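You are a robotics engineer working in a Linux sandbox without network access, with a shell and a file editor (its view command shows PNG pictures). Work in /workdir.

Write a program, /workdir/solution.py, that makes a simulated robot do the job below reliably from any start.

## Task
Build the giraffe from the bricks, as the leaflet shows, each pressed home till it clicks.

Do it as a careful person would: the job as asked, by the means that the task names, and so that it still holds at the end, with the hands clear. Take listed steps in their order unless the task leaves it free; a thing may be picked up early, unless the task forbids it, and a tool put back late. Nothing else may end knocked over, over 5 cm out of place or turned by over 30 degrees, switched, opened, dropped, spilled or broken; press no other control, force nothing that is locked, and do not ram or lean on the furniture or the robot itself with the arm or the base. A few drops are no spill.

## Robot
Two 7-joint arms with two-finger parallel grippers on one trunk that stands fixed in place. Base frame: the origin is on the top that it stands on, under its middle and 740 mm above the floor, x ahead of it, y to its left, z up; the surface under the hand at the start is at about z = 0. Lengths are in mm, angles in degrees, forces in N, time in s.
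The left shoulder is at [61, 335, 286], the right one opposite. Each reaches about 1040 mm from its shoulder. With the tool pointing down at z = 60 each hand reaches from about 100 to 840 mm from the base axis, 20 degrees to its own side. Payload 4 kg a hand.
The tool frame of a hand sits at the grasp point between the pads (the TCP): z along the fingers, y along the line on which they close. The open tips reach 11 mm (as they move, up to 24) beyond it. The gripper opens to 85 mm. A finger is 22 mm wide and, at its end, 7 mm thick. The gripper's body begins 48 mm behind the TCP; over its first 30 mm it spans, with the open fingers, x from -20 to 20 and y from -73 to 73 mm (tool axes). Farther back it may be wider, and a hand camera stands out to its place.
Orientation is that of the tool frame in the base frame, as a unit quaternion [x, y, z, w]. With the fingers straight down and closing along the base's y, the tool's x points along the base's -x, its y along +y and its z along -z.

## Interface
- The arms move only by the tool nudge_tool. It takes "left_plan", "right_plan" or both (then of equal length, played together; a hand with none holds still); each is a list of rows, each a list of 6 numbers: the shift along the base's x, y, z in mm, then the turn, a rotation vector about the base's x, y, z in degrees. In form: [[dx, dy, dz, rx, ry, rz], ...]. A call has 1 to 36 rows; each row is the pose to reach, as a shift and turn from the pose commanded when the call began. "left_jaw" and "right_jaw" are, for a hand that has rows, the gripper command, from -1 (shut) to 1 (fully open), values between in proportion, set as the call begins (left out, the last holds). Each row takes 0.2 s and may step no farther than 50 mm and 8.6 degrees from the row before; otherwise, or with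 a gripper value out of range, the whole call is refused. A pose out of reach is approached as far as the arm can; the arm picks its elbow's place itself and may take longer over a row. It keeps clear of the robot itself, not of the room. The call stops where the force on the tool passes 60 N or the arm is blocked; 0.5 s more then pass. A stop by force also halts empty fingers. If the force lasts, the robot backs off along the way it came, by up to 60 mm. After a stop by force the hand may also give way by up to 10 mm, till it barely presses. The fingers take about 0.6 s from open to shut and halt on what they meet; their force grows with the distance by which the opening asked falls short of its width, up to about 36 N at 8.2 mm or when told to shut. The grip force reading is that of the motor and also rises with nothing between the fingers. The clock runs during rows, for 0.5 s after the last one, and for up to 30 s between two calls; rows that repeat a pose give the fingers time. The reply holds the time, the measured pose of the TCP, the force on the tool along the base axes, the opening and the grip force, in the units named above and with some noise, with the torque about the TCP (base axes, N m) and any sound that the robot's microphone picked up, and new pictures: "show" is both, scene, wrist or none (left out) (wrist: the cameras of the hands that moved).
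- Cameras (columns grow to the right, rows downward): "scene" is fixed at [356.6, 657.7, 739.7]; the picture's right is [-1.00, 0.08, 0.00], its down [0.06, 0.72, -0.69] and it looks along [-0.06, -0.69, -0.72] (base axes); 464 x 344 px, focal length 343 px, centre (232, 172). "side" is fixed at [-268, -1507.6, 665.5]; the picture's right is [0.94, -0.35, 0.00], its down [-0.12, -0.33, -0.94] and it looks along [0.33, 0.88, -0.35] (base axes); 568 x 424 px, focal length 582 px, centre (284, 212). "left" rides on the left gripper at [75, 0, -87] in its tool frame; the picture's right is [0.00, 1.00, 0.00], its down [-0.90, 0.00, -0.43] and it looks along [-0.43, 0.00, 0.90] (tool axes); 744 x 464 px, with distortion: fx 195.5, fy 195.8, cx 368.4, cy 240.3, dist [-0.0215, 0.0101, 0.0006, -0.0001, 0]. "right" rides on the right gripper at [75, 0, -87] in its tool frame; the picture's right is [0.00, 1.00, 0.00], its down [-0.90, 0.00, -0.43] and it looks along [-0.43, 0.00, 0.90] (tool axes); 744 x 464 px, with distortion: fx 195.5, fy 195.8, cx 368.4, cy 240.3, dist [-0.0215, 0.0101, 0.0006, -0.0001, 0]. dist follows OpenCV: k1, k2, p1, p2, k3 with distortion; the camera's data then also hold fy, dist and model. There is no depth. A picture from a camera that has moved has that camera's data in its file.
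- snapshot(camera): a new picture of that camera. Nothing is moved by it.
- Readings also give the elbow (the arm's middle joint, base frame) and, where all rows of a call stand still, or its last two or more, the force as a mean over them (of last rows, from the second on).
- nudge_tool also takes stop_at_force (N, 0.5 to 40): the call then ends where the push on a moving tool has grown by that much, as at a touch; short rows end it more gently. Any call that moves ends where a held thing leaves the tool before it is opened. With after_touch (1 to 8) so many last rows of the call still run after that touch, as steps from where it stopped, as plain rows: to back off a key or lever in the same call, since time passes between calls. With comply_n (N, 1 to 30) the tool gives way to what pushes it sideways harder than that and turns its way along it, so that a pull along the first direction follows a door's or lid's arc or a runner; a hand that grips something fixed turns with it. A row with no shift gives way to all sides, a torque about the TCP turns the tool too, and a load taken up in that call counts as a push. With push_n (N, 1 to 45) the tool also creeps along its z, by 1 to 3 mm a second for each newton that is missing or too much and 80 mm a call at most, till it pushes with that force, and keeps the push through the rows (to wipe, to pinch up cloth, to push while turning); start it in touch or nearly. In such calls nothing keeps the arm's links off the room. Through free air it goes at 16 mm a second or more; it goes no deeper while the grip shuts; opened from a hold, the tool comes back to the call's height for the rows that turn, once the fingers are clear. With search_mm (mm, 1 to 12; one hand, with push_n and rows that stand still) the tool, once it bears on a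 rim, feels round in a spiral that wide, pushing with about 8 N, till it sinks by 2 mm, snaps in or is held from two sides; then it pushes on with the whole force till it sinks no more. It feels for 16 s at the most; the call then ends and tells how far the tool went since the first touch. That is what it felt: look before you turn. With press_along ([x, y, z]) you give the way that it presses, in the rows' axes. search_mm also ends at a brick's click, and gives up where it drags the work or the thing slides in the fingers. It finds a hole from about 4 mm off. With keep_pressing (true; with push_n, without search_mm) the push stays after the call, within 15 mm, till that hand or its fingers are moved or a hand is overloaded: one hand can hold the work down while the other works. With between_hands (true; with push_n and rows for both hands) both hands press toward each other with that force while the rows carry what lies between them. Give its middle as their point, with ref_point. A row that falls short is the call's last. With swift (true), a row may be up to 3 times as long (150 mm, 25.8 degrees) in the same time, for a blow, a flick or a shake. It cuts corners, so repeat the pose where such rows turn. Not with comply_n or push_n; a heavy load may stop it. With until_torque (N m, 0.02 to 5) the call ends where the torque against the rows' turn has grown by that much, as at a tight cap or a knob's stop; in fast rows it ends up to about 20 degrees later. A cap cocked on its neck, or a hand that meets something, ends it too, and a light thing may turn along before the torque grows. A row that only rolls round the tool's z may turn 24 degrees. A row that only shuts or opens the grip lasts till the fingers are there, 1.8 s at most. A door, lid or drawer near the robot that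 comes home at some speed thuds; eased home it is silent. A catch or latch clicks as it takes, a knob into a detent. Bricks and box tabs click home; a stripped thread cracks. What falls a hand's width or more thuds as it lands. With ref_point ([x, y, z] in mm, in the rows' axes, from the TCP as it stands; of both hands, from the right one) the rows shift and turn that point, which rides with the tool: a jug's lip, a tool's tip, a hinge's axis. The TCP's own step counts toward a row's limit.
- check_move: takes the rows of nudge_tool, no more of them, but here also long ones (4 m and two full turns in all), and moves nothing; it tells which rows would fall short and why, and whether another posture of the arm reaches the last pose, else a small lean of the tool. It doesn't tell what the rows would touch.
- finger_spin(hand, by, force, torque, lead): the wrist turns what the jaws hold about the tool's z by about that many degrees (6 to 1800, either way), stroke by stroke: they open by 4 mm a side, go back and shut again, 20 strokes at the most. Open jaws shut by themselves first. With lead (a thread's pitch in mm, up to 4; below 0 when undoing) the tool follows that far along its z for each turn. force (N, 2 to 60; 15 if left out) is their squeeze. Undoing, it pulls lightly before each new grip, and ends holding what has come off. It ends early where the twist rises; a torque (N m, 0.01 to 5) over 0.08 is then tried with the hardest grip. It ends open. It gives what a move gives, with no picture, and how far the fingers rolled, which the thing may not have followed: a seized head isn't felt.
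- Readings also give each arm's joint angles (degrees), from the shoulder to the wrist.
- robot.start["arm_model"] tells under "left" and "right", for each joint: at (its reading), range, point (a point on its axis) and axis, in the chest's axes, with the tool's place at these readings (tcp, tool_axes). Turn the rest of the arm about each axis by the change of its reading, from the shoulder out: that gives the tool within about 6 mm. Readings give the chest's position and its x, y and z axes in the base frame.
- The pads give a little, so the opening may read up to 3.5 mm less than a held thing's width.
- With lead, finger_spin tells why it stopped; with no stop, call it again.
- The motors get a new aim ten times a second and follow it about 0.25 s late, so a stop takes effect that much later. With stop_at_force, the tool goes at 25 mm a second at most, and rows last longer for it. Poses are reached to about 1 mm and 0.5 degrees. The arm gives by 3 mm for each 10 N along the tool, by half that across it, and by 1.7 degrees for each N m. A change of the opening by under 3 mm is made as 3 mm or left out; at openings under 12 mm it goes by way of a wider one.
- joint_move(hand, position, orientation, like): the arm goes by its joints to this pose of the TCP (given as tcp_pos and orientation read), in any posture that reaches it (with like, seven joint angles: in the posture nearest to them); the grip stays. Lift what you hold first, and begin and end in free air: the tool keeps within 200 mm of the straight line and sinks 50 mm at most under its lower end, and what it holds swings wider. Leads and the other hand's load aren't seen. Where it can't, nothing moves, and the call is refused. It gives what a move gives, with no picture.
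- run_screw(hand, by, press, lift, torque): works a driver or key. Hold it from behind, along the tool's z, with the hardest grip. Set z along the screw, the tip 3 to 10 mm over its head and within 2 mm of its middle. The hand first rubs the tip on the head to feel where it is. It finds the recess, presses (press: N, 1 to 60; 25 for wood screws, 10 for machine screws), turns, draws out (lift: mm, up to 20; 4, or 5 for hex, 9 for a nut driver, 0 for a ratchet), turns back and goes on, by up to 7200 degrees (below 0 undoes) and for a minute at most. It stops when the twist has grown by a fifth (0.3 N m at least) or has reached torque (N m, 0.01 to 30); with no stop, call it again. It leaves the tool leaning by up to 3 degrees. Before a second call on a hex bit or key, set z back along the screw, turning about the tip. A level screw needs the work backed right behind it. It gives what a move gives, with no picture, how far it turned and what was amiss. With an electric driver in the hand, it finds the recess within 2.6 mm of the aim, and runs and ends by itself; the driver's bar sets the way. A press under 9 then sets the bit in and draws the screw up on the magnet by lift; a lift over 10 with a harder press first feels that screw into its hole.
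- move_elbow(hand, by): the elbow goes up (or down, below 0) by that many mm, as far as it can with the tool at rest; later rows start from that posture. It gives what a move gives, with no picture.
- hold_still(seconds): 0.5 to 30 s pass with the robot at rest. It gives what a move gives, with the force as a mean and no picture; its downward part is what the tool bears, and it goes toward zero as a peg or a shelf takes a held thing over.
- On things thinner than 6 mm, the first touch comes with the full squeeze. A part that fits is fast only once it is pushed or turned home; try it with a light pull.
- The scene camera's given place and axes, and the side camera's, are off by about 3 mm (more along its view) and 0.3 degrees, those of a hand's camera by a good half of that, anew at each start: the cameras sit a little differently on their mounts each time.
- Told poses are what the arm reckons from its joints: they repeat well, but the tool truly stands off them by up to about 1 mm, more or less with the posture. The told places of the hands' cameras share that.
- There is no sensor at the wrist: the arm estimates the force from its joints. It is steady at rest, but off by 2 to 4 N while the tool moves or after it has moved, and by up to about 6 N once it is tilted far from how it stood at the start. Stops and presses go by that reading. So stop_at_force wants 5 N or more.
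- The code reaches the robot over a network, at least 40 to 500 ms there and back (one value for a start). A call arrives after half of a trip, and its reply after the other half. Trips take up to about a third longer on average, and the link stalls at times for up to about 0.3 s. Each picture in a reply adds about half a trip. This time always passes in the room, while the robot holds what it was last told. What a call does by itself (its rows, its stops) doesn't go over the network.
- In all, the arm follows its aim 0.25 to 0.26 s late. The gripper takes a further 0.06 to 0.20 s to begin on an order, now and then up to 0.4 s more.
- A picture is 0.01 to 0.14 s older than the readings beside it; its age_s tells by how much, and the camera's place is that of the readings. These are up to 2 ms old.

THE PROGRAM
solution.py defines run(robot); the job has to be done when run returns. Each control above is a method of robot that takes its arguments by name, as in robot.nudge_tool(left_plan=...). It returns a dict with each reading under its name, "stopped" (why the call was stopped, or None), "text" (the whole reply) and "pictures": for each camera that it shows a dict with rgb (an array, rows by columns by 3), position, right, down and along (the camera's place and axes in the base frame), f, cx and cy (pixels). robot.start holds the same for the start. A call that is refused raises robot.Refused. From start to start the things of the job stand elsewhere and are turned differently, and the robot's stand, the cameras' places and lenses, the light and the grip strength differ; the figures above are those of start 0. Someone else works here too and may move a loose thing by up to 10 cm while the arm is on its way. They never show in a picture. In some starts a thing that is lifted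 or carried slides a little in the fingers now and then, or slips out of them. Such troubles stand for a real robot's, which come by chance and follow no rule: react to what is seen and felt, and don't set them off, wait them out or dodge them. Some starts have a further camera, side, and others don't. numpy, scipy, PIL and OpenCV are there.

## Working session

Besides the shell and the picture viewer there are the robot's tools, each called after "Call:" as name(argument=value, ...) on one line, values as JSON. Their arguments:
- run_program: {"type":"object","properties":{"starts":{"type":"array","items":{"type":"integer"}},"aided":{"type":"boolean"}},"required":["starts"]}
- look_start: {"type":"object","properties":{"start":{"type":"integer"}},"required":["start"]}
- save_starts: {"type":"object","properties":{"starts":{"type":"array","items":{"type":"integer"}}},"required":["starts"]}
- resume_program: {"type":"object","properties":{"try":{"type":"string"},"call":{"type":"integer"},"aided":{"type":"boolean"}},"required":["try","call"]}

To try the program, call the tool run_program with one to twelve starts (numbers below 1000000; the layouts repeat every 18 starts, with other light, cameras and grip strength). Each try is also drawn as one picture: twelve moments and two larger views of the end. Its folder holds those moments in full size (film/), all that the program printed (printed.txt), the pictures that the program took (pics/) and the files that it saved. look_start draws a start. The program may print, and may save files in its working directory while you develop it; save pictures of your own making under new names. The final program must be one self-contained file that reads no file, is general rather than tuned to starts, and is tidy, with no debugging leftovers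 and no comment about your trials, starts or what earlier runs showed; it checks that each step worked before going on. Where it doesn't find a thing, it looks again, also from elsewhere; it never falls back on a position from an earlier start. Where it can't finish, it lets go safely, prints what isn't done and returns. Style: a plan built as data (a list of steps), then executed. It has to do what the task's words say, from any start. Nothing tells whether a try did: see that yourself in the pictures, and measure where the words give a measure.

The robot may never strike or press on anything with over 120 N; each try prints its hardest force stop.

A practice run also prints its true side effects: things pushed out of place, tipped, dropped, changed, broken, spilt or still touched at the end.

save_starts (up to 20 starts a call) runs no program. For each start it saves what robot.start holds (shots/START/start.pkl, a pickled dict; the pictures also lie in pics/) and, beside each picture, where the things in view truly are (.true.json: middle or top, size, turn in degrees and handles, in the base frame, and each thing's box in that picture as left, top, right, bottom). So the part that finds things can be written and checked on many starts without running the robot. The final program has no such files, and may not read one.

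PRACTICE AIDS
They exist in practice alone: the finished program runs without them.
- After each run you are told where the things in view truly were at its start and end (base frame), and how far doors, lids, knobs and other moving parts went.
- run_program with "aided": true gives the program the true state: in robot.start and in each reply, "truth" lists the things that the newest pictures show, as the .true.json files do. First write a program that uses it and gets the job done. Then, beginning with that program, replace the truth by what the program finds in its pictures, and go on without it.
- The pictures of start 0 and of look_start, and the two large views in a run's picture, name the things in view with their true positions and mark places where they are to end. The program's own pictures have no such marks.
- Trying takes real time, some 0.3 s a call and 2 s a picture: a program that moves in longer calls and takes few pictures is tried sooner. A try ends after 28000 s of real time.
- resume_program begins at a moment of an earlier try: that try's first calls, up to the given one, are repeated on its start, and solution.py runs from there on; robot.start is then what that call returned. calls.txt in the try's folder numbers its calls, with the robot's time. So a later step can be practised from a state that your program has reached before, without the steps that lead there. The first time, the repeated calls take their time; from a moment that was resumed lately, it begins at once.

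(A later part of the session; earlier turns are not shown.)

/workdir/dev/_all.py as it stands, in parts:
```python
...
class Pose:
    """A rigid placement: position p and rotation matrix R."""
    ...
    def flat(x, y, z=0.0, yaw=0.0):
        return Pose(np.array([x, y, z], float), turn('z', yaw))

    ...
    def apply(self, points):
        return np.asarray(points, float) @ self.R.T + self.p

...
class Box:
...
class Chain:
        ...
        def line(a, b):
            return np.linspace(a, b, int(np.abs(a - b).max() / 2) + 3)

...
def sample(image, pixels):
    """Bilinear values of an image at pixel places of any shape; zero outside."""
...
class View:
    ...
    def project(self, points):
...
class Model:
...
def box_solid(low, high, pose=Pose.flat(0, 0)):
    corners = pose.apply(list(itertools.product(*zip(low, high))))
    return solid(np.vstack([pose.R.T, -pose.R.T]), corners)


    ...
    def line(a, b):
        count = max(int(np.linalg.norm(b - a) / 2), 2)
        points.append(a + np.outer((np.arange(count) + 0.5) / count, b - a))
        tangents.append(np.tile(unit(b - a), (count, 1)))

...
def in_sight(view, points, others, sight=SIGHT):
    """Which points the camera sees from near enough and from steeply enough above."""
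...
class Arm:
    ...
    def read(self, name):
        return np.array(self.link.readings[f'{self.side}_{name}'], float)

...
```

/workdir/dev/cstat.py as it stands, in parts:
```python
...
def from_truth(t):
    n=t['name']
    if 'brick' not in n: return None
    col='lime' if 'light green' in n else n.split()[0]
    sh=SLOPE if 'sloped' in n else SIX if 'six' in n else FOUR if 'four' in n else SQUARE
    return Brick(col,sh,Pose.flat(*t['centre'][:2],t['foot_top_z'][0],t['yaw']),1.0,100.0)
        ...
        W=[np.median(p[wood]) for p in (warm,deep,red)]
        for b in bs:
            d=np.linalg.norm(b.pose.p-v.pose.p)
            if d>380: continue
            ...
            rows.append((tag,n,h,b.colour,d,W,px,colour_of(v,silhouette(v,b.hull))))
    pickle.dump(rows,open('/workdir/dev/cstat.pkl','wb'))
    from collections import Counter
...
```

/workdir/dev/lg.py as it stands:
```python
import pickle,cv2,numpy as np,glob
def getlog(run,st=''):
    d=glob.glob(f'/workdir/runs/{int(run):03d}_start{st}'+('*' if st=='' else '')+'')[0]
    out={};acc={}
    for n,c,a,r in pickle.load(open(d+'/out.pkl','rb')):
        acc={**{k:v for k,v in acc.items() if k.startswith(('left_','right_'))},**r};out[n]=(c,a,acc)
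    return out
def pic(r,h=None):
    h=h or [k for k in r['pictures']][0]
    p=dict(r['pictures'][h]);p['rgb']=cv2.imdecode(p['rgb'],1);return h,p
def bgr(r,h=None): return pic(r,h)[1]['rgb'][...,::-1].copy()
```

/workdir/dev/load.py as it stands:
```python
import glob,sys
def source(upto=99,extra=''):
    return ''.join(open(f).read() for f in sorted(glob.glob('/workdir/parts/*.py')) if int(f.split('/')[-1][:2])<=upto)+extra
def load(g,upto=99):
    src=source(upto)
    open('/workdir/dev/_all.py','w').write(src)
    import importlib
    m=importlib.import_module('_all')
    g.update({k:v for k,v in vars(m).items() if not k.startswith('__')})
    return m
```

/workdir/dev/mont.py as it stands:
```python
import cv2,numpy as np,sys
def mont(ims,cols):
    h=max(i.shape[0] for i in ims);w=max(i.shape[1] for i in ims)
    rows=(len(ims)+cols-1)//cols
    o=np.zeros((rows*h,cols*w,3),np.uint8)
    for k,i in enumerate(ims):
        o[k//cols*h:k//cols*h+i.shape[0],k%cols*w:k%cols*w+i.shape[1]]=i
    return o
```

Call:
run_program(starts=[26,27,28,29,30,31,32,33], aided=true)

```text
start 26: the program ran to its end; ended at 89 s after 54 calls; force stops 0; side effects: none; picture: runs/013_start26/film.png
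truly, at the start (base frame, mm): green base plate middle [217.0, -5.0, 5.0], turned 0.0 degrees; brown two-by-two brick middle [495.0, 434.0, 12.0], turned 174.0 degrees; brown two-by-two brick middle [411.0, 135.0, 12.0], turned 118.0 degrees; light green two-by-two brick middle [342.0, 247.0, 12.0], turned -156.0 degrees; yellow two-by-two brick middle [376.0, 392.0, 12.0], turned 127.0 degrees; yellow two-by-two brick middle [334.0, 521.0, 12.0], turned -175.0 degrees; light green two-by-two sloped brick middle [239.0, -111.0, 12.0], turned -153.0 degrees; yellow two-by-six brick middle [166.0, 133.0, 12.0], turned 82.0 degrees; yellow two-by-two sloped brick middle [430.0, 476.0, 12.0], turned 121.0 degrees; orange two-by-two brick middle [436.0, -49.0, 12.0], turned 130.0 degrees; yellow two-by-two brick middle [194.0, 262.0, 12.0], turned -47.0 degrees; orange two-by-two brick middle [324.0, 121.0, 12.0], turned 0.0 degrees; yellow two-by-two brick middle [249.0, -172.0, 12.0], turned 139.0 degrees; orange two-by-two brick middle [414.0, 199.0, 12.0], turned -140.0 degrees; yellow two-by-four brick middle [343.0, -213.0, 12.0], turned -63.0 degrees; brown two-by-two sloped brick middle [254.0, 126.0, 12.0], turned 104.0 degrees
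truly, at the end (base frame, mm): green base plate middle [217.0, -4.0, 5.0], turned 0.0 degrees; brown two-by-two brick middle [495.0, 434.0, 12.0], turned 174.0 degrees; brown two-by-two brick middle [411.0, 135.0, 12.0], turned 118.0 degrees; light green two-by-two brick middle [342.0, 247.0, 12.0], turned -156.0 degrees; yellow two-by-two brick middle [376.0, 392.0, 12.0], turned 127.0 degrees; yellow two-by-two brick middle [334.0, 521.0, 12.0], turned -175.0 degrees; light green two-by-two sloped brick middle [235.0, 59.0, 15.0], turned -143.0 degrees; yellow two-by-six brick middle [166.0, 133.0, 12.0], turned 82.0 degrees; yellow two-by-two sloped brick middle [370.0, 476.0, 12.0], turned 109.0 degrees; orange two-by-two brick middle [436.0, -49.0, 12.0], turned 130.0 degrees; yellow two-by-two brick middle [194.0, 262.0, 12.0], turned -47.0 degrees; orange two-by-two brick middle [324.0, 121.0, 12.0], turned 0.0 degrees; yellow two-by-two brick middle [178.0, -5.0, 22.0], turned 121.0 degrees; orange two-by-two brick middle [144.0, -84.0, 12.0], turned 152.0 degrees; yellow two-by-four brick middle [343.0, -213.0, 12.0], turned -63.0 degrees; brown two-by-two sloped brick middle [254.0, 126.0, 12.0], turned 104.0 degrees

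start 27: the program ran to its end; ended at 76 s after 51 calls; force stops 0; side effects: none; picture: runs/013_start27/film.png
truly, at the start (base frame, mm): green base plate middle [280.0, -179.0, 5.0], turned -87.0 degrees; brown two-by-two brick middle [390.0, -286.0, 12.0], turned 1.0 degrees; brown two-by-two brick middle [433.0, -167.0, 12.0], turned -10.0 degrees; light green two-by-two brick middle [370.0, -60.0, 12.0], turned 74.0 degrees; yellow two-by-two brick middle [375.0, 92.0, 12.0], turned 13.0 degrees; yellow two-by-two brick middle [186.0, 153.0, 12.0], turned 69.0 degrees; light green two-by-two sloped brick middle [337.0, -364.0, 12.0], turned -28.0 degrees; yellow two-by-six brick middle [270.0, 186.0, 12.0], turned 40.0 degrees; yellow two-by-two sloped brick middle [377.0, -132.0, 12.0], turned -131.0 degrees; orange two-by-two brick middle [200.0, -355.0, 12.0], turned -83.0 degrees; yellow two-by-two brick middle [57.0, -177.0, 12.0], turned 154.0 degrees; orange two-by-two brick middle [162.0, -290.0, 12.0], turned -21.0 degrees; yellow two-by-two brick middle [190.0, -410.0, 12.0], turned 22.0 degrees; orange two-by-two brick middle [192.0, 6.0, 12.0], turned 69.0 degrees; yellow two-by-four brick middle [280.0, -546.0, 12.0], turned 39.0 degrees; brown two-by-two sloped brick middle [269.0, 101.0, 12.0], turned 164.0 degrees
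truly, at the end (base frame, mm): green base plate middle [280.0, -179.0, 5.0], turned -87.0 degrees; brown two-by-two brick middle [390.0, -286.0, 12.0], turned 1.0 degrees; brown two-by-two brick middle [261.0, -100.0, 22.0], turned -13.0 degrees; light green two-by-two brick middle [267.0, -96.0, 46.0], turned 85.0 degrees; yellow two-by-two brick middle [375.0, 92.0, 12.0], turned 13.0 degrees; yellow two-by-two brick middle [186.0, 153.0, 12.0], turned 69.0 degrees; light green two-by-two sloped brick middle [337.0, -364.0, 12.0], turned -28.0 degrees; yellow two-by-six brick middle [270.0, 186.0, 12.0], turned 40.0 degrees; yellow two-by-two sloped brick middle [316.0, -240.0, 17.0], turned 11.0 degrees; orange two-by-two brick middle [200.0, -355.0, 12.0], turned -83.0 degrees; yellow two-by-two brick middle [57.0, -177.0, 12.0], turned 154.0 degrees; orange two-by-two brick middle [162.0, -290.0, 12.0], turned -21.0 degrees; yellow two-by-two brick middle [190.0, -410.0, 12.0], turned 22.0 degrees; orange two-by-two brick middle [192.0, 6.0, 12.0], turned 69.0 degrees; yellow two-by-four brick middle [280.0, -546.0, 12.0], turned 39.0 degrees; brown two-by-two sloped brick middle [199.0, -213.0, 12.0], turned 138.0 degrees

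start 28: the program ran to its end; ended at 81 s after 44 calls; force stops 0; side effects: none; picture: runs/013_start28/film.png
truly, at the start (base frame, mm): green base plate middle [420.0, -56.0, 5.0], turned -169.0 degrees; brown two-by-two brick middle [346.0, 60.0, 12.0], turned 82.0 degrees; brown two-by-two brick middle [68.0, -205.0, 12.0], turned 58.0 degrees; light green two-by-two brick middle [210.0, 159.0, 12.0], turned -132.0 degrees; yellow two-by-two brick middle [240.0, -308.0, 12.0], turned -63.0 degrees; yellow two-by-two brick middle [239.0, -93.0, 12.0], turned 46.0 degrees; light green two-by-two sloped brick middle [777.0, -85.0, 12.0], turned 24.0 degrees; yellow two-by-six brick middle [483.0, -234.0, 12.0], turned 122.0 degrees; yellow two-by-two sloped brick middle [207.0, 82.0, 12.0], turned -9.0 degrees; orange two-by-two brick middle [714.0, -6.0, 12.0], turned -111.0 degrees; yellow two-by-two brick middle [319.0, -234.0, 12.0], turned -112.0 degrees; orange two-by-two brick middle [575.0, -16.0, 12.0], turned 90.0 degrees; yellow two-by-two brick middle [421.0, 71.0, 12.0], turned -57.0 degrees; orange two-by-two brick middle [164.0, 17.0, 12.0], turned -68.0 degrees; yellow two-by-four brick middle [682.0, -122.0, 12.0], turned -148.0 degrees; brown two-by-two sloped brick middle [555.0, 113.0, 12.0], turned -159.0 degrees
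truly, at the end (base frame, mm): green base plate middle [421.0, -56.0, 5.0], turned -168.0 degrees; brown two-by-two brick middle [346.0, 60.0, 12.0], turned 82.0 degrees; brown two-by-two brick middle [68.0, -205.0, 12.0], turned 58.0 degrees; light green two-by-two brick middle [210.0, 159.0, 12.0], turned -132.0 degrees; yellow two-by-two brick middle [240.0, -308.0, 12.0], turned -63.0 degrees; yellow two-by-two brick middle [239.0, -93.0, 12.0], turned 46.0 degrees; light green two-by-two sloped brick middle [777.0, -85.0, 12.0], turned 24.0 degrees; yellow two-by-six brick middle [347.0, -12.0, 17.0], turned -172.0 degrees; yellow two-by-two sloped brick middle [474.0, -82.0, 22.0], turned -73.0 degrees; orange two-by-two brick middle [714.0, -6.0, 12.0], turned -111.0 degrees; yellow two-by-two brick middle [319.0, -234.0, 12.0], turned -112.0 degrees; orange two-by-two brick middle [464.0, -29.0, 23.0], turned 111.0 degrees; yellow two-by-two brick middle [421.0, 71.0, 12.0], turned -57.0 degrees; orange two-by-two brick middle [164.0, 17.0, 12.0], turned -68.0 degrees; yellow two-by-four brick middle [682.0, -122.0, 12.0], turned -148.0 degrees; brown two-by-two sloped brick middle [555.0, 113.0, 12.0], turned -159.0 degrees

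start 29: the program ran to its end; ended at 65 s after 43 calls; force stops 0; side effects: none; picture: runs/013_start29/film.png
truly, at the start (base frame, mm): green base plate middle [212.0, 46.0, 5.0], turned -107.0 degrees; brown two-by-two brick middle [360.0, -270.0, 12.0], turned -152.0 degrees; brown two-by-two brick middle [252.0, 258.0, 12.0], turned 75.0 degrees; light green two-by-two brick middle [310.0, 250.0, 12.0], turned 170.0 degrees; yellow two-by-two brick middle [47.0, 176.0, 12.0], turned 88.0 degrees; yellow two-by-two brick middle [360.0, 396.0, 12.0], turned -173.0 degrees; light green two-by-two sloped brick middle [216.0, -171.0, 12.0], turned -134.0 degrees; yellow two-by-six brick middle [543.0, 281.0, 12.0], turned 150.0 degrees; yellow two-by-two sloped brick middle [421.0, -102.0, 12.0], turned 96.0 degrees; orange two-by-two brick middle [288.0, -285.0, 12.0], turned 21.0 degrees; yellow two-by-two brick middle [439.0, 175.0, 12.0], turned -168.0 degrees; orange two-by-two brick middle [279.0, -372.0, 12.0], turned -5.0 degrees; yellow two-by-two brick middle [435.0, 61.0, 12.0], turned 157.0 degrees; orange two-by-two brick middle [172.0, 298.0, 12.0], turned 2.0 degrees; yellow two-by-four brick middle [371.0, -184.0, 12.0], turned -84.0 degrees; brown two-by-two sloped brick middle [399.0, -11.0, 12.0], turned 151.0 degrees
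truly, at the end (base frame, mm): green base plate middle [212.0, 46.0, 5.0], turned -107.0 degrees; brown two-by-two brick middle [360.0, -270.0, 12.0], turned -152.0 degrees; brown two-by-two brick middle [241.0, 34.0, 22.0], turned 40.0 degrees; light green two-by-two brick middle [310.0, 250.0, 12.0], turned 170.0 degrees; yellow two-by-two brick middle [47.0, 176.0, 12.0], turned 88.0 degrees; yellow two-by-two brick middle [360.0, 396.0, 12.0], turned -173.0 degrees; light green two-by-two sloped brick middle [216.0, -171.0, 12.0], turned -134.0 degrees; yellow two-by-six brick middle [533.0, 352.0, 12.0], turned 150.0 degrees; yellow two-by-two sloped brick middle [421.0, -102.0, 12.0], turned 96.0 degrees; orange two-by-two brick middle [288.0, -285.0, 12.0], turned 21.0 degrees; yellow two-by-two brick middle [439.0, 175.0, 12.0], turned -168.0 degrees; orange two-by-two brick middle [279.0, -372.0, 12.0], turned -5.0 degrees; yellow two-by-two brick middle [435.0, 61.0, 12.0], turned 157.0 degrees; orange two-by-two brick middle [172.0, 298.0, 12.0], turned 2.0 degrees; yellow two-by-four brick middle [228.0, 157.0, 17.0], turned -9.0 degrees; brown two-by-two sloped brick middle [60.0, 143.0, 12.0], turned 87.0 degrees

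start 30: the program ran to its end; ended at 89 s after 53 calls; force stops 0; side effects: none; picture: runs/013_start30/film.png
truly, at the start (base frame, mm): green base plate middle [278.0, 17.0, 5.0], turned 91.0 degrees; brown two-by-two brick middle [399.0, 61.0, 12.0], turned 80.0 degrees; brown two-by-two brick middle [487.0, 225.0, 12.0], turned -147.0 degrees; light green two-by-two brick middle [122.0, 262.0, 12.0], turned 132.0 degrees; yellow two-by-two brick middle [209.0, 175.0, 12.0], turned 31.0 degrees; yellow two-by-two brick middle [404.0, 157.0, 12.0], turned 76.0 degrees; light green two-by-two sloped brick middle [330.0, -122.0, 12.0], turned 15.0 degrees; yellow two-by-six brick middle [283.0, 289.0, 12.0], turned 105.0 degrees; yellow two-by-two sloped brick middle [142.0, 32.0, 12.0], turned -170.0 degrees; orange two-by-two brick middle [416.0, -136.0, 12.0], turned 70.0 degrees; yellow two-by-two brick middle [136.0, 410.0, 12.0], turned -114.0 degrees; orange two-by-two brick middle [213.0, -201.0, 12.0], turned -9.0 degrees; yellow two-by-two brick middle [284.0, -255.0, 12.0], turned -84.0 degrees; orange two-by-two brick middle [498.0, 323.0, 12.0], turned 143.0 degrees; yellow two-by-four brick middle [293.0, -390.0, 12.0], turned -45.0 degrees; brown two-by-two sloped brick middle [421.0, 286.0, 12.0], turned -61.0 degrees
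truly, at the end (base frame, mm): green base plate middle [278.0, 17.0, 5.0], turned 91.0 degrees; brown two-by-two brick middle [294.0, -102.0, 16.0], turned 153.0 degrees; brown two-by-two brick middle [487.0, 225.0, 12.0], turned -147.0 degrees; light green two-by-two brick middle [122.0, 262.0, 12.0], turned 132.0 degrees; yellow two-by-two brick middle [209.0, 175.0, 12.0], turned 31.0 degrees; yellow two-by-two brick middle [404.0, 157.0, 12.0], turned 76.0 degrees; light green two-by-two sloped brick middle [330.0, -122.0, 12.0], turned 15.0 degrees; yellow two-by-six brick middle [265.0, 16.0, 22.0], turned 136.0 degrees; yellow two-by-two sloped brick middle [142.0, 32.0, 12.0], turned -170.0 degrees; orange two-by-two brick middle [180.0, -23.0, 16.0], turned 123.0 degrees; yellow two-by-two brick middle [136.0, 410.0, 12.0], turned -114.0 degrees; orange two-by-two brick middle [213.0, -201.0, 12.0], turned -9.0 degrees; yellow two-by-two brick middle [284.0, -255.0, 12.0], turned -84.0 degrees; orange two-by-two brick middle [209.0, 63.0, 12.0], turned -93.0 degrees; yellow two-by-four brick middle [293.0, -390.0, 12.0], turned -45.0 degrees; brown two-by-two sloped brick middle [421.0, 286.0, 12.0], turned -61.0 degrees

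start 31: the program ran to its end; ended at 74 s after 49 calls; force stops 0; side effects: none; picture: runs/013_start31/film.png
truly, at the start (base frame, mm): green base plate middle [260.0, -24.0, 5.0], turned -174.0 degrees; brown two-by-two brick middle [354.0, 181.0, 12.0], turned -26.0 degrees; brown two-by-two brick middle [472.0, 223.0, 12.0], turned 67.0 degrees; light green two-by-two brick middle [190.0, 119.0, 12.0], turned -93.0 degrees; yellow two-by-two brick middle [218.0, 381.0, 12.0], turned -112.0 degrees; yellow two-by-two brick middle [316.0, 76.0, 12.0], turned 2.0 degrees; light green two-by-two sloped brick middle [363.0, -291.0, 12.0], turned -113.0 degrees; yellow two-by-six brick middle [460.0, 13.0, 12.0], turned -159.0 degrees; yellow two-by-two sloped brick middle [396.0, 257.0, 12.0], turned 125.0 degrees; orange two-by-two brick middle [293.0, -203.0, 12.0], turned -35.0 degrees; yellow two-by-two brick middle [170.0, 212.0, 12.0], turned -92.0 degrees; orange two-by-two brick middle [388.0, -164.0, 12.0], turned -89.0 degrees; yellow two-by-two brick middle [122.0, -164.0, 12.0], turned -78.0 degrees; orange two-by-two brick middle [460.0, 411.0, 12.0], turned -135.0 degrees; yellow two-by-four brick middle [245.0, -351.0, 12.0], turned 121.0 degrees; brown two-by-two sloped brick middle [119.0, 236.0, 12.0], turned -3.0 degrees
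truly, at the end (base frame, mm): green base plate middle [260.0, -24.0, 5.0], turned -174.0 degrees; brown two-by-two brick middle [231.0, -20.0, 22.0], turned -36.0 degrees; brown two-by-two brick middle [472.0, 223.0, 12.0], turned 67.0 degrees; light green two-by-two brick middle [324.0, 12.0, 22.0], turned -13.0 degrees; yellow two-by-two brick middle [218.0, 381.0, 12.0], turned -112.0 degrees; yellow two-by-two brick middle [318.0, 89.0, 12.0], turned 8.0 degrees; light green two-by-two sloped brick middle [363.0, -291.0, 12.0], turned -113.0 degrees; yellow two-by-six brick middle [315.0, 55.0, 12.0], turned -178.0 degrees; yellow two-by-two sloped brick middle [388.0, 29.0, 6.0], turned -130.0 degrees; orange two-by-two brick middle [293.0, -203.0, 12.0], turned -35.0 degrees; yellow two-by-two brick middle [170.0, 212.0, 12.0], turned -92.0 degrees; orange two-by-two brick middle [388.0, -164.0, 12.0], turned -89.0 degrees; yellow two-by-two brick middle [122.0, -164.0, 12.0], turned -78.0 degrees; orange two-by-two brick middle [460.0, 411.0, 12.0], turned -135.0 degrees; yellow two-by-four brick middle [245.0, -351.0, 12.0], turned 121.0 degrees; brown two-by-two sloped brick middle [119.0, 236.0, 12.0], turned -3.0 degrees

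start 32: the program ran to its end; ended at 80 s after 54 calls; force stops 0; side effects: none; picture: runs/013_start32/film.png
truly, at the start (base frame, mm): green base plate middle [185.0, -30.0, 5.0], turned 166.0 degrees; brown two-by-two brick middle [310.0, -165.0, 12.0], turned -114.0 degrees; brown two-by-two brick middle [395.0, 359.0, 12.0], turned 12.0 degrees; light green two-by-two brick middle [473.0, 281.0, 12.0], turned 29.0 degrees; yellow two-by-two brick middle [299.0, 256.0, 12.0], turned -99.0 degrees; yellow two-by-two brick middle [313.0, 491.0, 12.0], turned -94.0 degrees; light green two-by-two sloped brick middle [294.0, 113.0, 12.0], turned -146.0 degrees; yellow two-by-six brick middle [367.0, 85.0, 12.0], turned -64.0 degrees; yellow two-by-two sloped brick middle [149.0, 530.0, 12.0], turned 11.0 degrees; orange two-by-two brick middle [195.0, 177.0, 12.0], turned 165.0 degrees; yellow two-by-two brick middle [444.0, 446.0, 12.0], turned 121.0 degrees; orange two-by-two brick middle [178.0, -150.0, 12.0], turned -64.0 degrees; yellow two-by-two brick middle [387.0, -117.0, 12.0], turned -106.0 degrees; orange two-by-two brick middle [105.0, 421.0, 12.0], turned 171.0 degrees; yellow two-by-four brick middle [375.0, -26.0, 12.0], turned -19.0 degrees; brown two-by-two sloped brick middle [235.0, 252.0, 12.0], turned -175.0 degrees
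truly, at the end (base frame, mm): green base plate middle [185.0, -30.0, 5.0], turned 166.0 degrees; brown two-by-two brick middle [179.0, -89.0, 17.0], turned -109.0 degrees; brown two-by-two brick middle [395.0, 359.0, 12.0], turned 12.0 degrees; light green two-by-two brick middle [233.0, -9.0, 22.0], turned -7.0 degrees; yellow two-by-two brick middle [299.0, 256.0, 12.0], turned -99.0 degrees; yellow two-by-two brick middle [313.0, 491.0, 12.0], turned -94.0 degrees; light green two-by-two sloped brick middle [294.0, 113.0, 12.0], turned -146.0 degrees; yellow two-by-six brick middle [111.0, -2.0, 26.0], turned -7.0 degrees; yellow two-by-two sloped brick middle [149.0, 530.0, 12.0], turned 11.0 degrees; orange two-by-two brick middle [195.0, 177.0, 12.0], turned 165.0 degrees; yellow two-by-two brick middle [444.0, 446.0, 12.0], turned 121.0 degrees; orange two-by-two brick middle [178.0, -150.0, 12.0], turned -64.0 degrees; yellow two-by-two brick middle [387.0, -117.0, 12.0], turned -106.0 degrees; orange two-by-two brick middle [105.0, 421.0, 12.0], turned 171.0 degrees; yellow two-by-four brick middle [375.0, -26.0, 12.0], turned -19.0 degrees; brown two-by-two sloped brick middle [178.0, -27.0, 26.0], turned 84.0 degrees

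start 33: the program ran to its end; ended at 107 s after 53 calls; force stops 0; side effects: none; picture: runs/013_start33/film.png
truly, at the start (base frame, mm): green base plate middle [216.0, -34.0, 5.0], turned -70.0 degrees; brown two-by-two brick middle [219.0, 183.0, 12.0], turned 88.0 degrees; brown two-by-two brick middle [307.0, 261.0, 12.0], turned 69.0 degrees; light green two-by-two brick middle [490.0, 186.0, 12.0], turned -3.0 degrees; yellow two-by-two brick middle [330.0, -33.0, 12.0], turned -176.0 degrees; yellow two-by-two brick middle [460.0, 104.0, 12.0], turned 120.0 degrees; light green two-by-two sloped brick middle [238.0, -323.0, 12.0], turned -146.0 degrees; yellow two-by-six brick middle [293.0, 157.0, 12.0], turned -112.0 degrees; yellow two-by-two sloped brick middle [342.0, -115.0, 12.0], turned 24.0 degrees; orange two-by-two brick middle [414.0, -125.0, 12.0], turned -178.0 degrees; yellow two-by-two brick middle [412.0, 183.0, 12.0], turned -98.0 degrees; orange two-by-two brick middle [220.0, -238.0, 12.0], turned 15.0 degrees; yellow two-by-two brick middle [439.0, 29.0, 12.0], turned 107.0 degrees; orange two-by-two brick middle [203.0, 275.0, 12.0], turned -47.0 degrees; yellow two-by-four brick middle [290.0, -246.0, 12.0], turned 135.0 degrees; brown two-by-two sloped brick middle [426.0, 267.0, 12.0], turned 177.0 degrees
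truly, at the end (base frame, mm): green base plate middle [216.0, -34.0, 5.0], turned -70.0 degrees; brown two-by-two brick middle [219.0, 183.0, 12.0], turned 88.0 degrees; brown two-by-two brick middle [307.0, 261.0, 12.0], turned 69.0 degrees; light green two-by-two brick middle [224.0, -16.0, 22.0], turned 1.0 degrees; yellow two-by-two brick middle [330.0, -33.0, 12.0], turned -176.0 degrees; yellow two-by-two brick middle [97.0, 0.0, 12.0], turned 71.0 degrees; light green two-by-two sloped brick middle [297.0, -3.0, 16.0], turned 175.0 degrees; yellow two-by-six brick middle [217.0, 77.0, 19.0], turned -142.0 degrees; yellow two-by-two sloped brick middle [342.0, -115.0, 12.0], turned 24.0 degrees; orange two-by-two brick middle [414.0, -125.0, 12.0], turned -178.0 degrees; yellow two-by-two brick middle [412.0, 183.0, 12.0], turned -98.0 degrees; orange two-by-two brick middle [220.0, -238.0, 12.0], turned 15.0 degrees; yellow two-by-two brick middle [439.0, 29.0, 12.0], turned 107.0 degrees; orange two-by-two brick middle [203.0, 275.0, 12.0], turned -47.0 degrees; yellow two-by-four brick middle [290.0, -246.0, 12.0], turned 135.0 degrees; brown two-by-two sloped brick middle [426.0, 267.0, 12.0], turned 177.0 degrees
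```

```bash
cd /workdir/dev; python cstat.py; grep -h dropped ../runs/013_*/printed.txt | cut -c1-200 | sed 's/array//; s/\[[0-9]* [0-9]*\] dropped//' ; cat > cplot.py <<'E'
import pickle,numpy as np,cv2
rows=pickle.load(open('cstat.pkl','rb'))
C={'yellow':(0,200,220),'orange':(0,80,255),'brown':(120,40,40),'lime':(0,200,0)}
def plot(fx,fy,xr,yr,cols,name):
    im=np.full((450,600,3),255,'u1');P=[]
    for r in rows:
        if r[3] not in cols: continue
        px=r[6][:25];l=np.log(px+6);W=r[5]
        w=l[:,0]-l[:,1]-W[0];d=l[:,1]-l[:,2]-W[1];li=l[:,0]-W[2]
        e=dict(w=w,d=d,li=li,R=px[:,0],G=px[:,1],B=px[:,2],W=W,np=np)
        x,y=eval(fx,e),eval(fy,e)
        P+=[(a,b,r[3]) for a,b in zip(x,y)]
    np.random.shuffle(P)
    for a,b,c in P:
        cv2.circle(im,(int((a-xr[0])/(xr[1]-xr[0])*600),int(450-(b-yr[0])/(yr[1]-yr[0])*450)),0,C[c],-1)
    for t in np.linspace(*xr,7)[:-1]:
        u=int((t-xr[0])/(xr[1]-xr[0])*600);cv2.line(im,(u,0),(u,450),(200,200,200));cv2.putText(im,f'{t:.2f}',(u,445),0,.4,(0,0,0))
    for t in np.linspace(*yr,7)[:-1]:
        u=int(450-(t-yr[0])/(yr[1]-yr[0])*450);cv2.line(im,(0,u),(600,u),(200,200,200));cv2.putText(im,f'{t:.2f}',(0,u-12),0,.4,(0,0,0))
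    cv2.putText(im,f'x={fx} y={fy}',(150,15),0,.5,(0,0,0))
    return im
from mont import mont
A=('yellow','orange','brown')
cv2.imwrite('/workdir/view/a.png',mont([plot('w','d',(-.3,.9),(-.6,2.4),A,''),plot('w','li',(-.3,.9),(-1.8,.6),A,''),plot('w','R',(-.3,.9),(20,260),A,''),plot('w','G',(-.3,.9),(20,260),A,'')],2))
E
python cplot.py
```

```text
1815 Counter({('yellow', 'yellow'): 845, ('orange', 'orange'): 371, ('lime', 'lime'): 292, ('brown', 'brown'): 282, ('orange', 'yellow'): 7, ('brown', None): 6, ('lime', None): 5, ('yellow', None): 4, ('orange', None): 3})
Counter({('009_1', 'right', 'orange', 'yellow'): 7, ('012_24', 'left', 'lime', None): 3, ('013_28', 'right', 'brown', None): 3, ('012_24', 'right', 'lime', None): 2, ('009_1', 'left', 'brown', None): 1, ('009_1', 'left', 'orange', None): 1, ('011_1', 'left', 'brown', None): 1, ('011_1', 'right', 'brown', None): 1, ('012_21', 'left', 'orange', None): 1, ('012_21', 'left', 'yellow', None): 1, ('012_21', 'right', 'yellow', None): 1, ('012_25', 'left', 'yellow', None): 1, ('013_27', 'right', 'orange', None): 1, ('013_28', 'left', 'yellow', None): 1})
 yellow sloped brick [165.21 -26.5   93.68] [([370.0, 476.0, 12.0], 0, [0.0, 23.0], 'inplate', ([153., 481.]))]
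 yellow 2x2 brick [185.41  -5.29 114.97] [([178.0, -5.0, 22.0], 0, [11.0, 34.0], 'inplate', ([-39.,   0.]))]
 orange 2x2 brick [138.25 -29.03 126.08] [([144.0, -84.0, 12.0], 0, [0.0, 23.0], 'inplate', ([-73., -79.]))]
 lime sloped brick [273.27  45.83 167.2 ] [([235.0, 59.0, 15.0], 10, [0.0, 31.0], 'inplate', ([18., 64.]))]
 brown 2x2 brick [ 267.92 -105.35  116.58] [([261.0, -100.0, 22.0], 0, [11.0, 34.0], 'inplate', ([-80., -15.]))]
 yellow sloped brick [ 299.18 -237.22  168.55] [([316.0, -240.0, 17.0], 139, [-2.0, 36.0], 'inplate', ([63., 33.]))]
 brown sloped brick [ 266.53 -259.55  156.92] [([199.0, -213.0, 12.0], 0, [0.0, 23.0], 'inplate', ([ 30., -83.]))]
 lime 2x2 brick [ 261.21 -102.11  137.72] [([267.0, -96.0, 46.0], 1, [34.0, 58.0], 'inplate', ([-84.,  -9.]))]
 yellow sloped brick [425.79 -49.26 167.86] [([474.0, -82.0, 22.0], 0, [10.0, 34.0], 'inplate', ([-48.,  36.]))]
 orange 2x2 brick [472.35 -44.1  152.58] [([464.0, -29.0, 23.0], 7, [9.0, 37.0], 'inplate', ([-48., -18.]))]
 yellow 2x6 brick [367.12 -17.52 142.06] [([347.0, -12.0, 17.0], 22, [0.0, 33.0], 'inplate', ([ 63., -57.]))]
 brown sloped brick [168.75  69.27 111.24] [([60.0, 143.0, 12.0], 0, [0.0, 23.0], 'inplate', ([ -48., -174.]))]
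 yellow 2x4 brick [240.14 148.43 112.33] [([228.0, 157.0, 17.0], 22, [0.0, 33.0], 'inplate', ([-111.,  -17.]))]
 brown 2x2 brick [253.49  35.25 149.08] [([241.0, 34.0, 22.0], 0, [11.0, 34.0], 'inplate', ([ 3., 31.]))]
 brown 2x2 brick [310.49 -73.07 100.85] [([294.0, -102.0, 16.0], 90, [0.0, 32.0], 'inplate', ([-119.,  -14.]))]
 orange 2x2 brick [281.7   33.29 162.8 ] [([209.0, 63.0, 12.0], 0, [0.0, 23.0], 'inplate', ([47., 68.]))]
 orange 2x2 brick [290.98   9.69 144.24] [([180.0, -23.0, 16.0], 90, [0.0, 32.0], 'inplate', ([-38.,  99.]))]
 yellow 2x6 brick [265.31  16.71  82.46] [([265.0, 16.0, 22.0], 0, [11.0, 34.0], 'inplate', ([-1., 13.]))]
 yellow 2x6 brick [298.63  34.51  81.9 ] [([316.0, 55.0, 12.0], 0, [0.0, 23.0], 'inplate', ([-64., -73.]))]
 lime 2x2 brick [307.56   5.71 165.06] [([324.0, 12.0, 22.0], 0, [11.0, 34.0], 'inplate', ([-67., -29.]))]
 brown 2x2 brick [230.61 -23.   100.23] [([231.0, -20.0, 22.0], 0, [11.0, 34.0], 'inplate', ([28., -7.]))]
 lime 2x2 brick [233.51 -18.45  94.04] [([233.0, -9.0, 22.0], 0, [11.0, 34.0], 'inplate', ([-41., -32.]))]
 brown 2x2 brick [196.37 -62.93 101.76] [([179.0, -89.0, 17.0], 25, [0.0, 35.0], 'inplate', ([-8., 59.]))]
 brown sloped brick [158.67 -32.49  78.92] [([177.0, -28.0, 26.0], 90, [11.0, 42.0], 'inplate', ([ 8., -0.]))]
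 yellow 2x6 brick [133.86 -25.09 141.81] [([111.0, -2.0, 26.0], 90, [11.0, 42.0], 'inplate', ([79., -9.]))]
 lime sloped brick [270.47 -28.34  91.97] [([297.0, -3.0, 16.0], 90, [0.0, 32.0], 'inplate', ([-1., 87.]))]
 yellow 2x2 brick [172.57 -27.49  77.19] [([97.0, 0.0, 12.0], 180, [0.0, 23.0], 'inplate', ([ -73., -100.]))]
 yellow 2x6 brick [222.62  68.56 108.76] [([217.0, 77.0, 19.0], 15, [0.0, 39.0], 'inplate', ([-104.,   39.]))]
 lime 2x2 brick [223.71 -16.51 114.06] [([224.0, -16.0, 22.0], 0, [11.0, 34.0], 'inplate', ([-14.,  14.]))]
```

View /workdir/view/a.png

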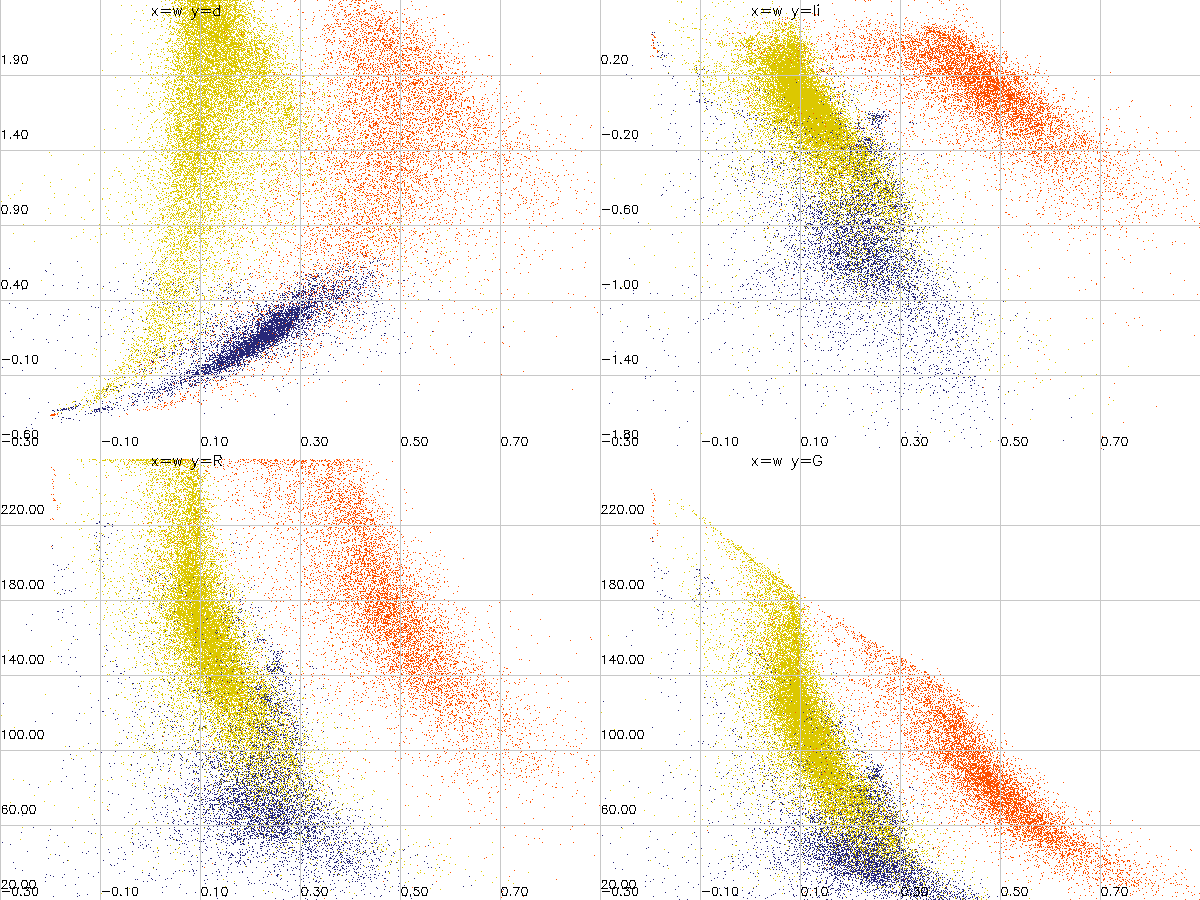

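```bash
cd /workdir/dev; python - <<'E'
import re
s=open('cstat.py').read()
s=s.replace("""        for b in bs:
            d=""","""        pl=[t for t in r['truth'] if 'plate' in t['name']]
        if pl:
            P=Pose.flat(*pl[0]['centre'][:2],0,pl[0]['yaw']);pts=P.apply(np.random.uniform([-88,-40,8],[88,40,8],(200,3)))
            al=[from_truth(t) for t in r['truth']];al=[Box(Pose.flat(*t['centre']),np.array([np.hypot(*t['size'][:2])/2]*2+[20.])) for t in r['truth'] if 'brick' in t['name']]
            pts=pts[in_sight(v,pts,np.concatenate([hs]+[box_solid(-x.half,x.half,x.pose)[None] for x in al]),450)]
            if len(pts)>30: rows.append((tag,n,h,'green',0,W,sample(rgb,v.project(pts)),'green'))
        for b in bs:
            d=""")
open('cstat.py','w').write(s)
s=open('cplot.py').read()
s=s.replace("'lime':(0,200,0)","'lime':(0,220,120),'green':(160,60,0)")
s=s[:s.index("A=(")]+"""A=('lime','green','yellow')
cv2.imwrite('/workdir/view/a.png',mont([plot('w','d',(-3,.6),(-.6,2.4),A,''),plot('w','G',(-3,.6),(20,260),A,''),plot('(R-B)/G','G',(-.9,1.5),(20,260),A,''),plot('(G*np.exp(W[0])-R)/(G*np.exp(W[0])-B*np.exp(W[0]+W[1]-0.4)+1)','G',(-.6,2.4),(20,260),A,'')],2))
"""
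open('cplot2.py','w').write(s)
E
python cstat.py >/dev/null; python cplot2.py
```

```text
(no output)
```

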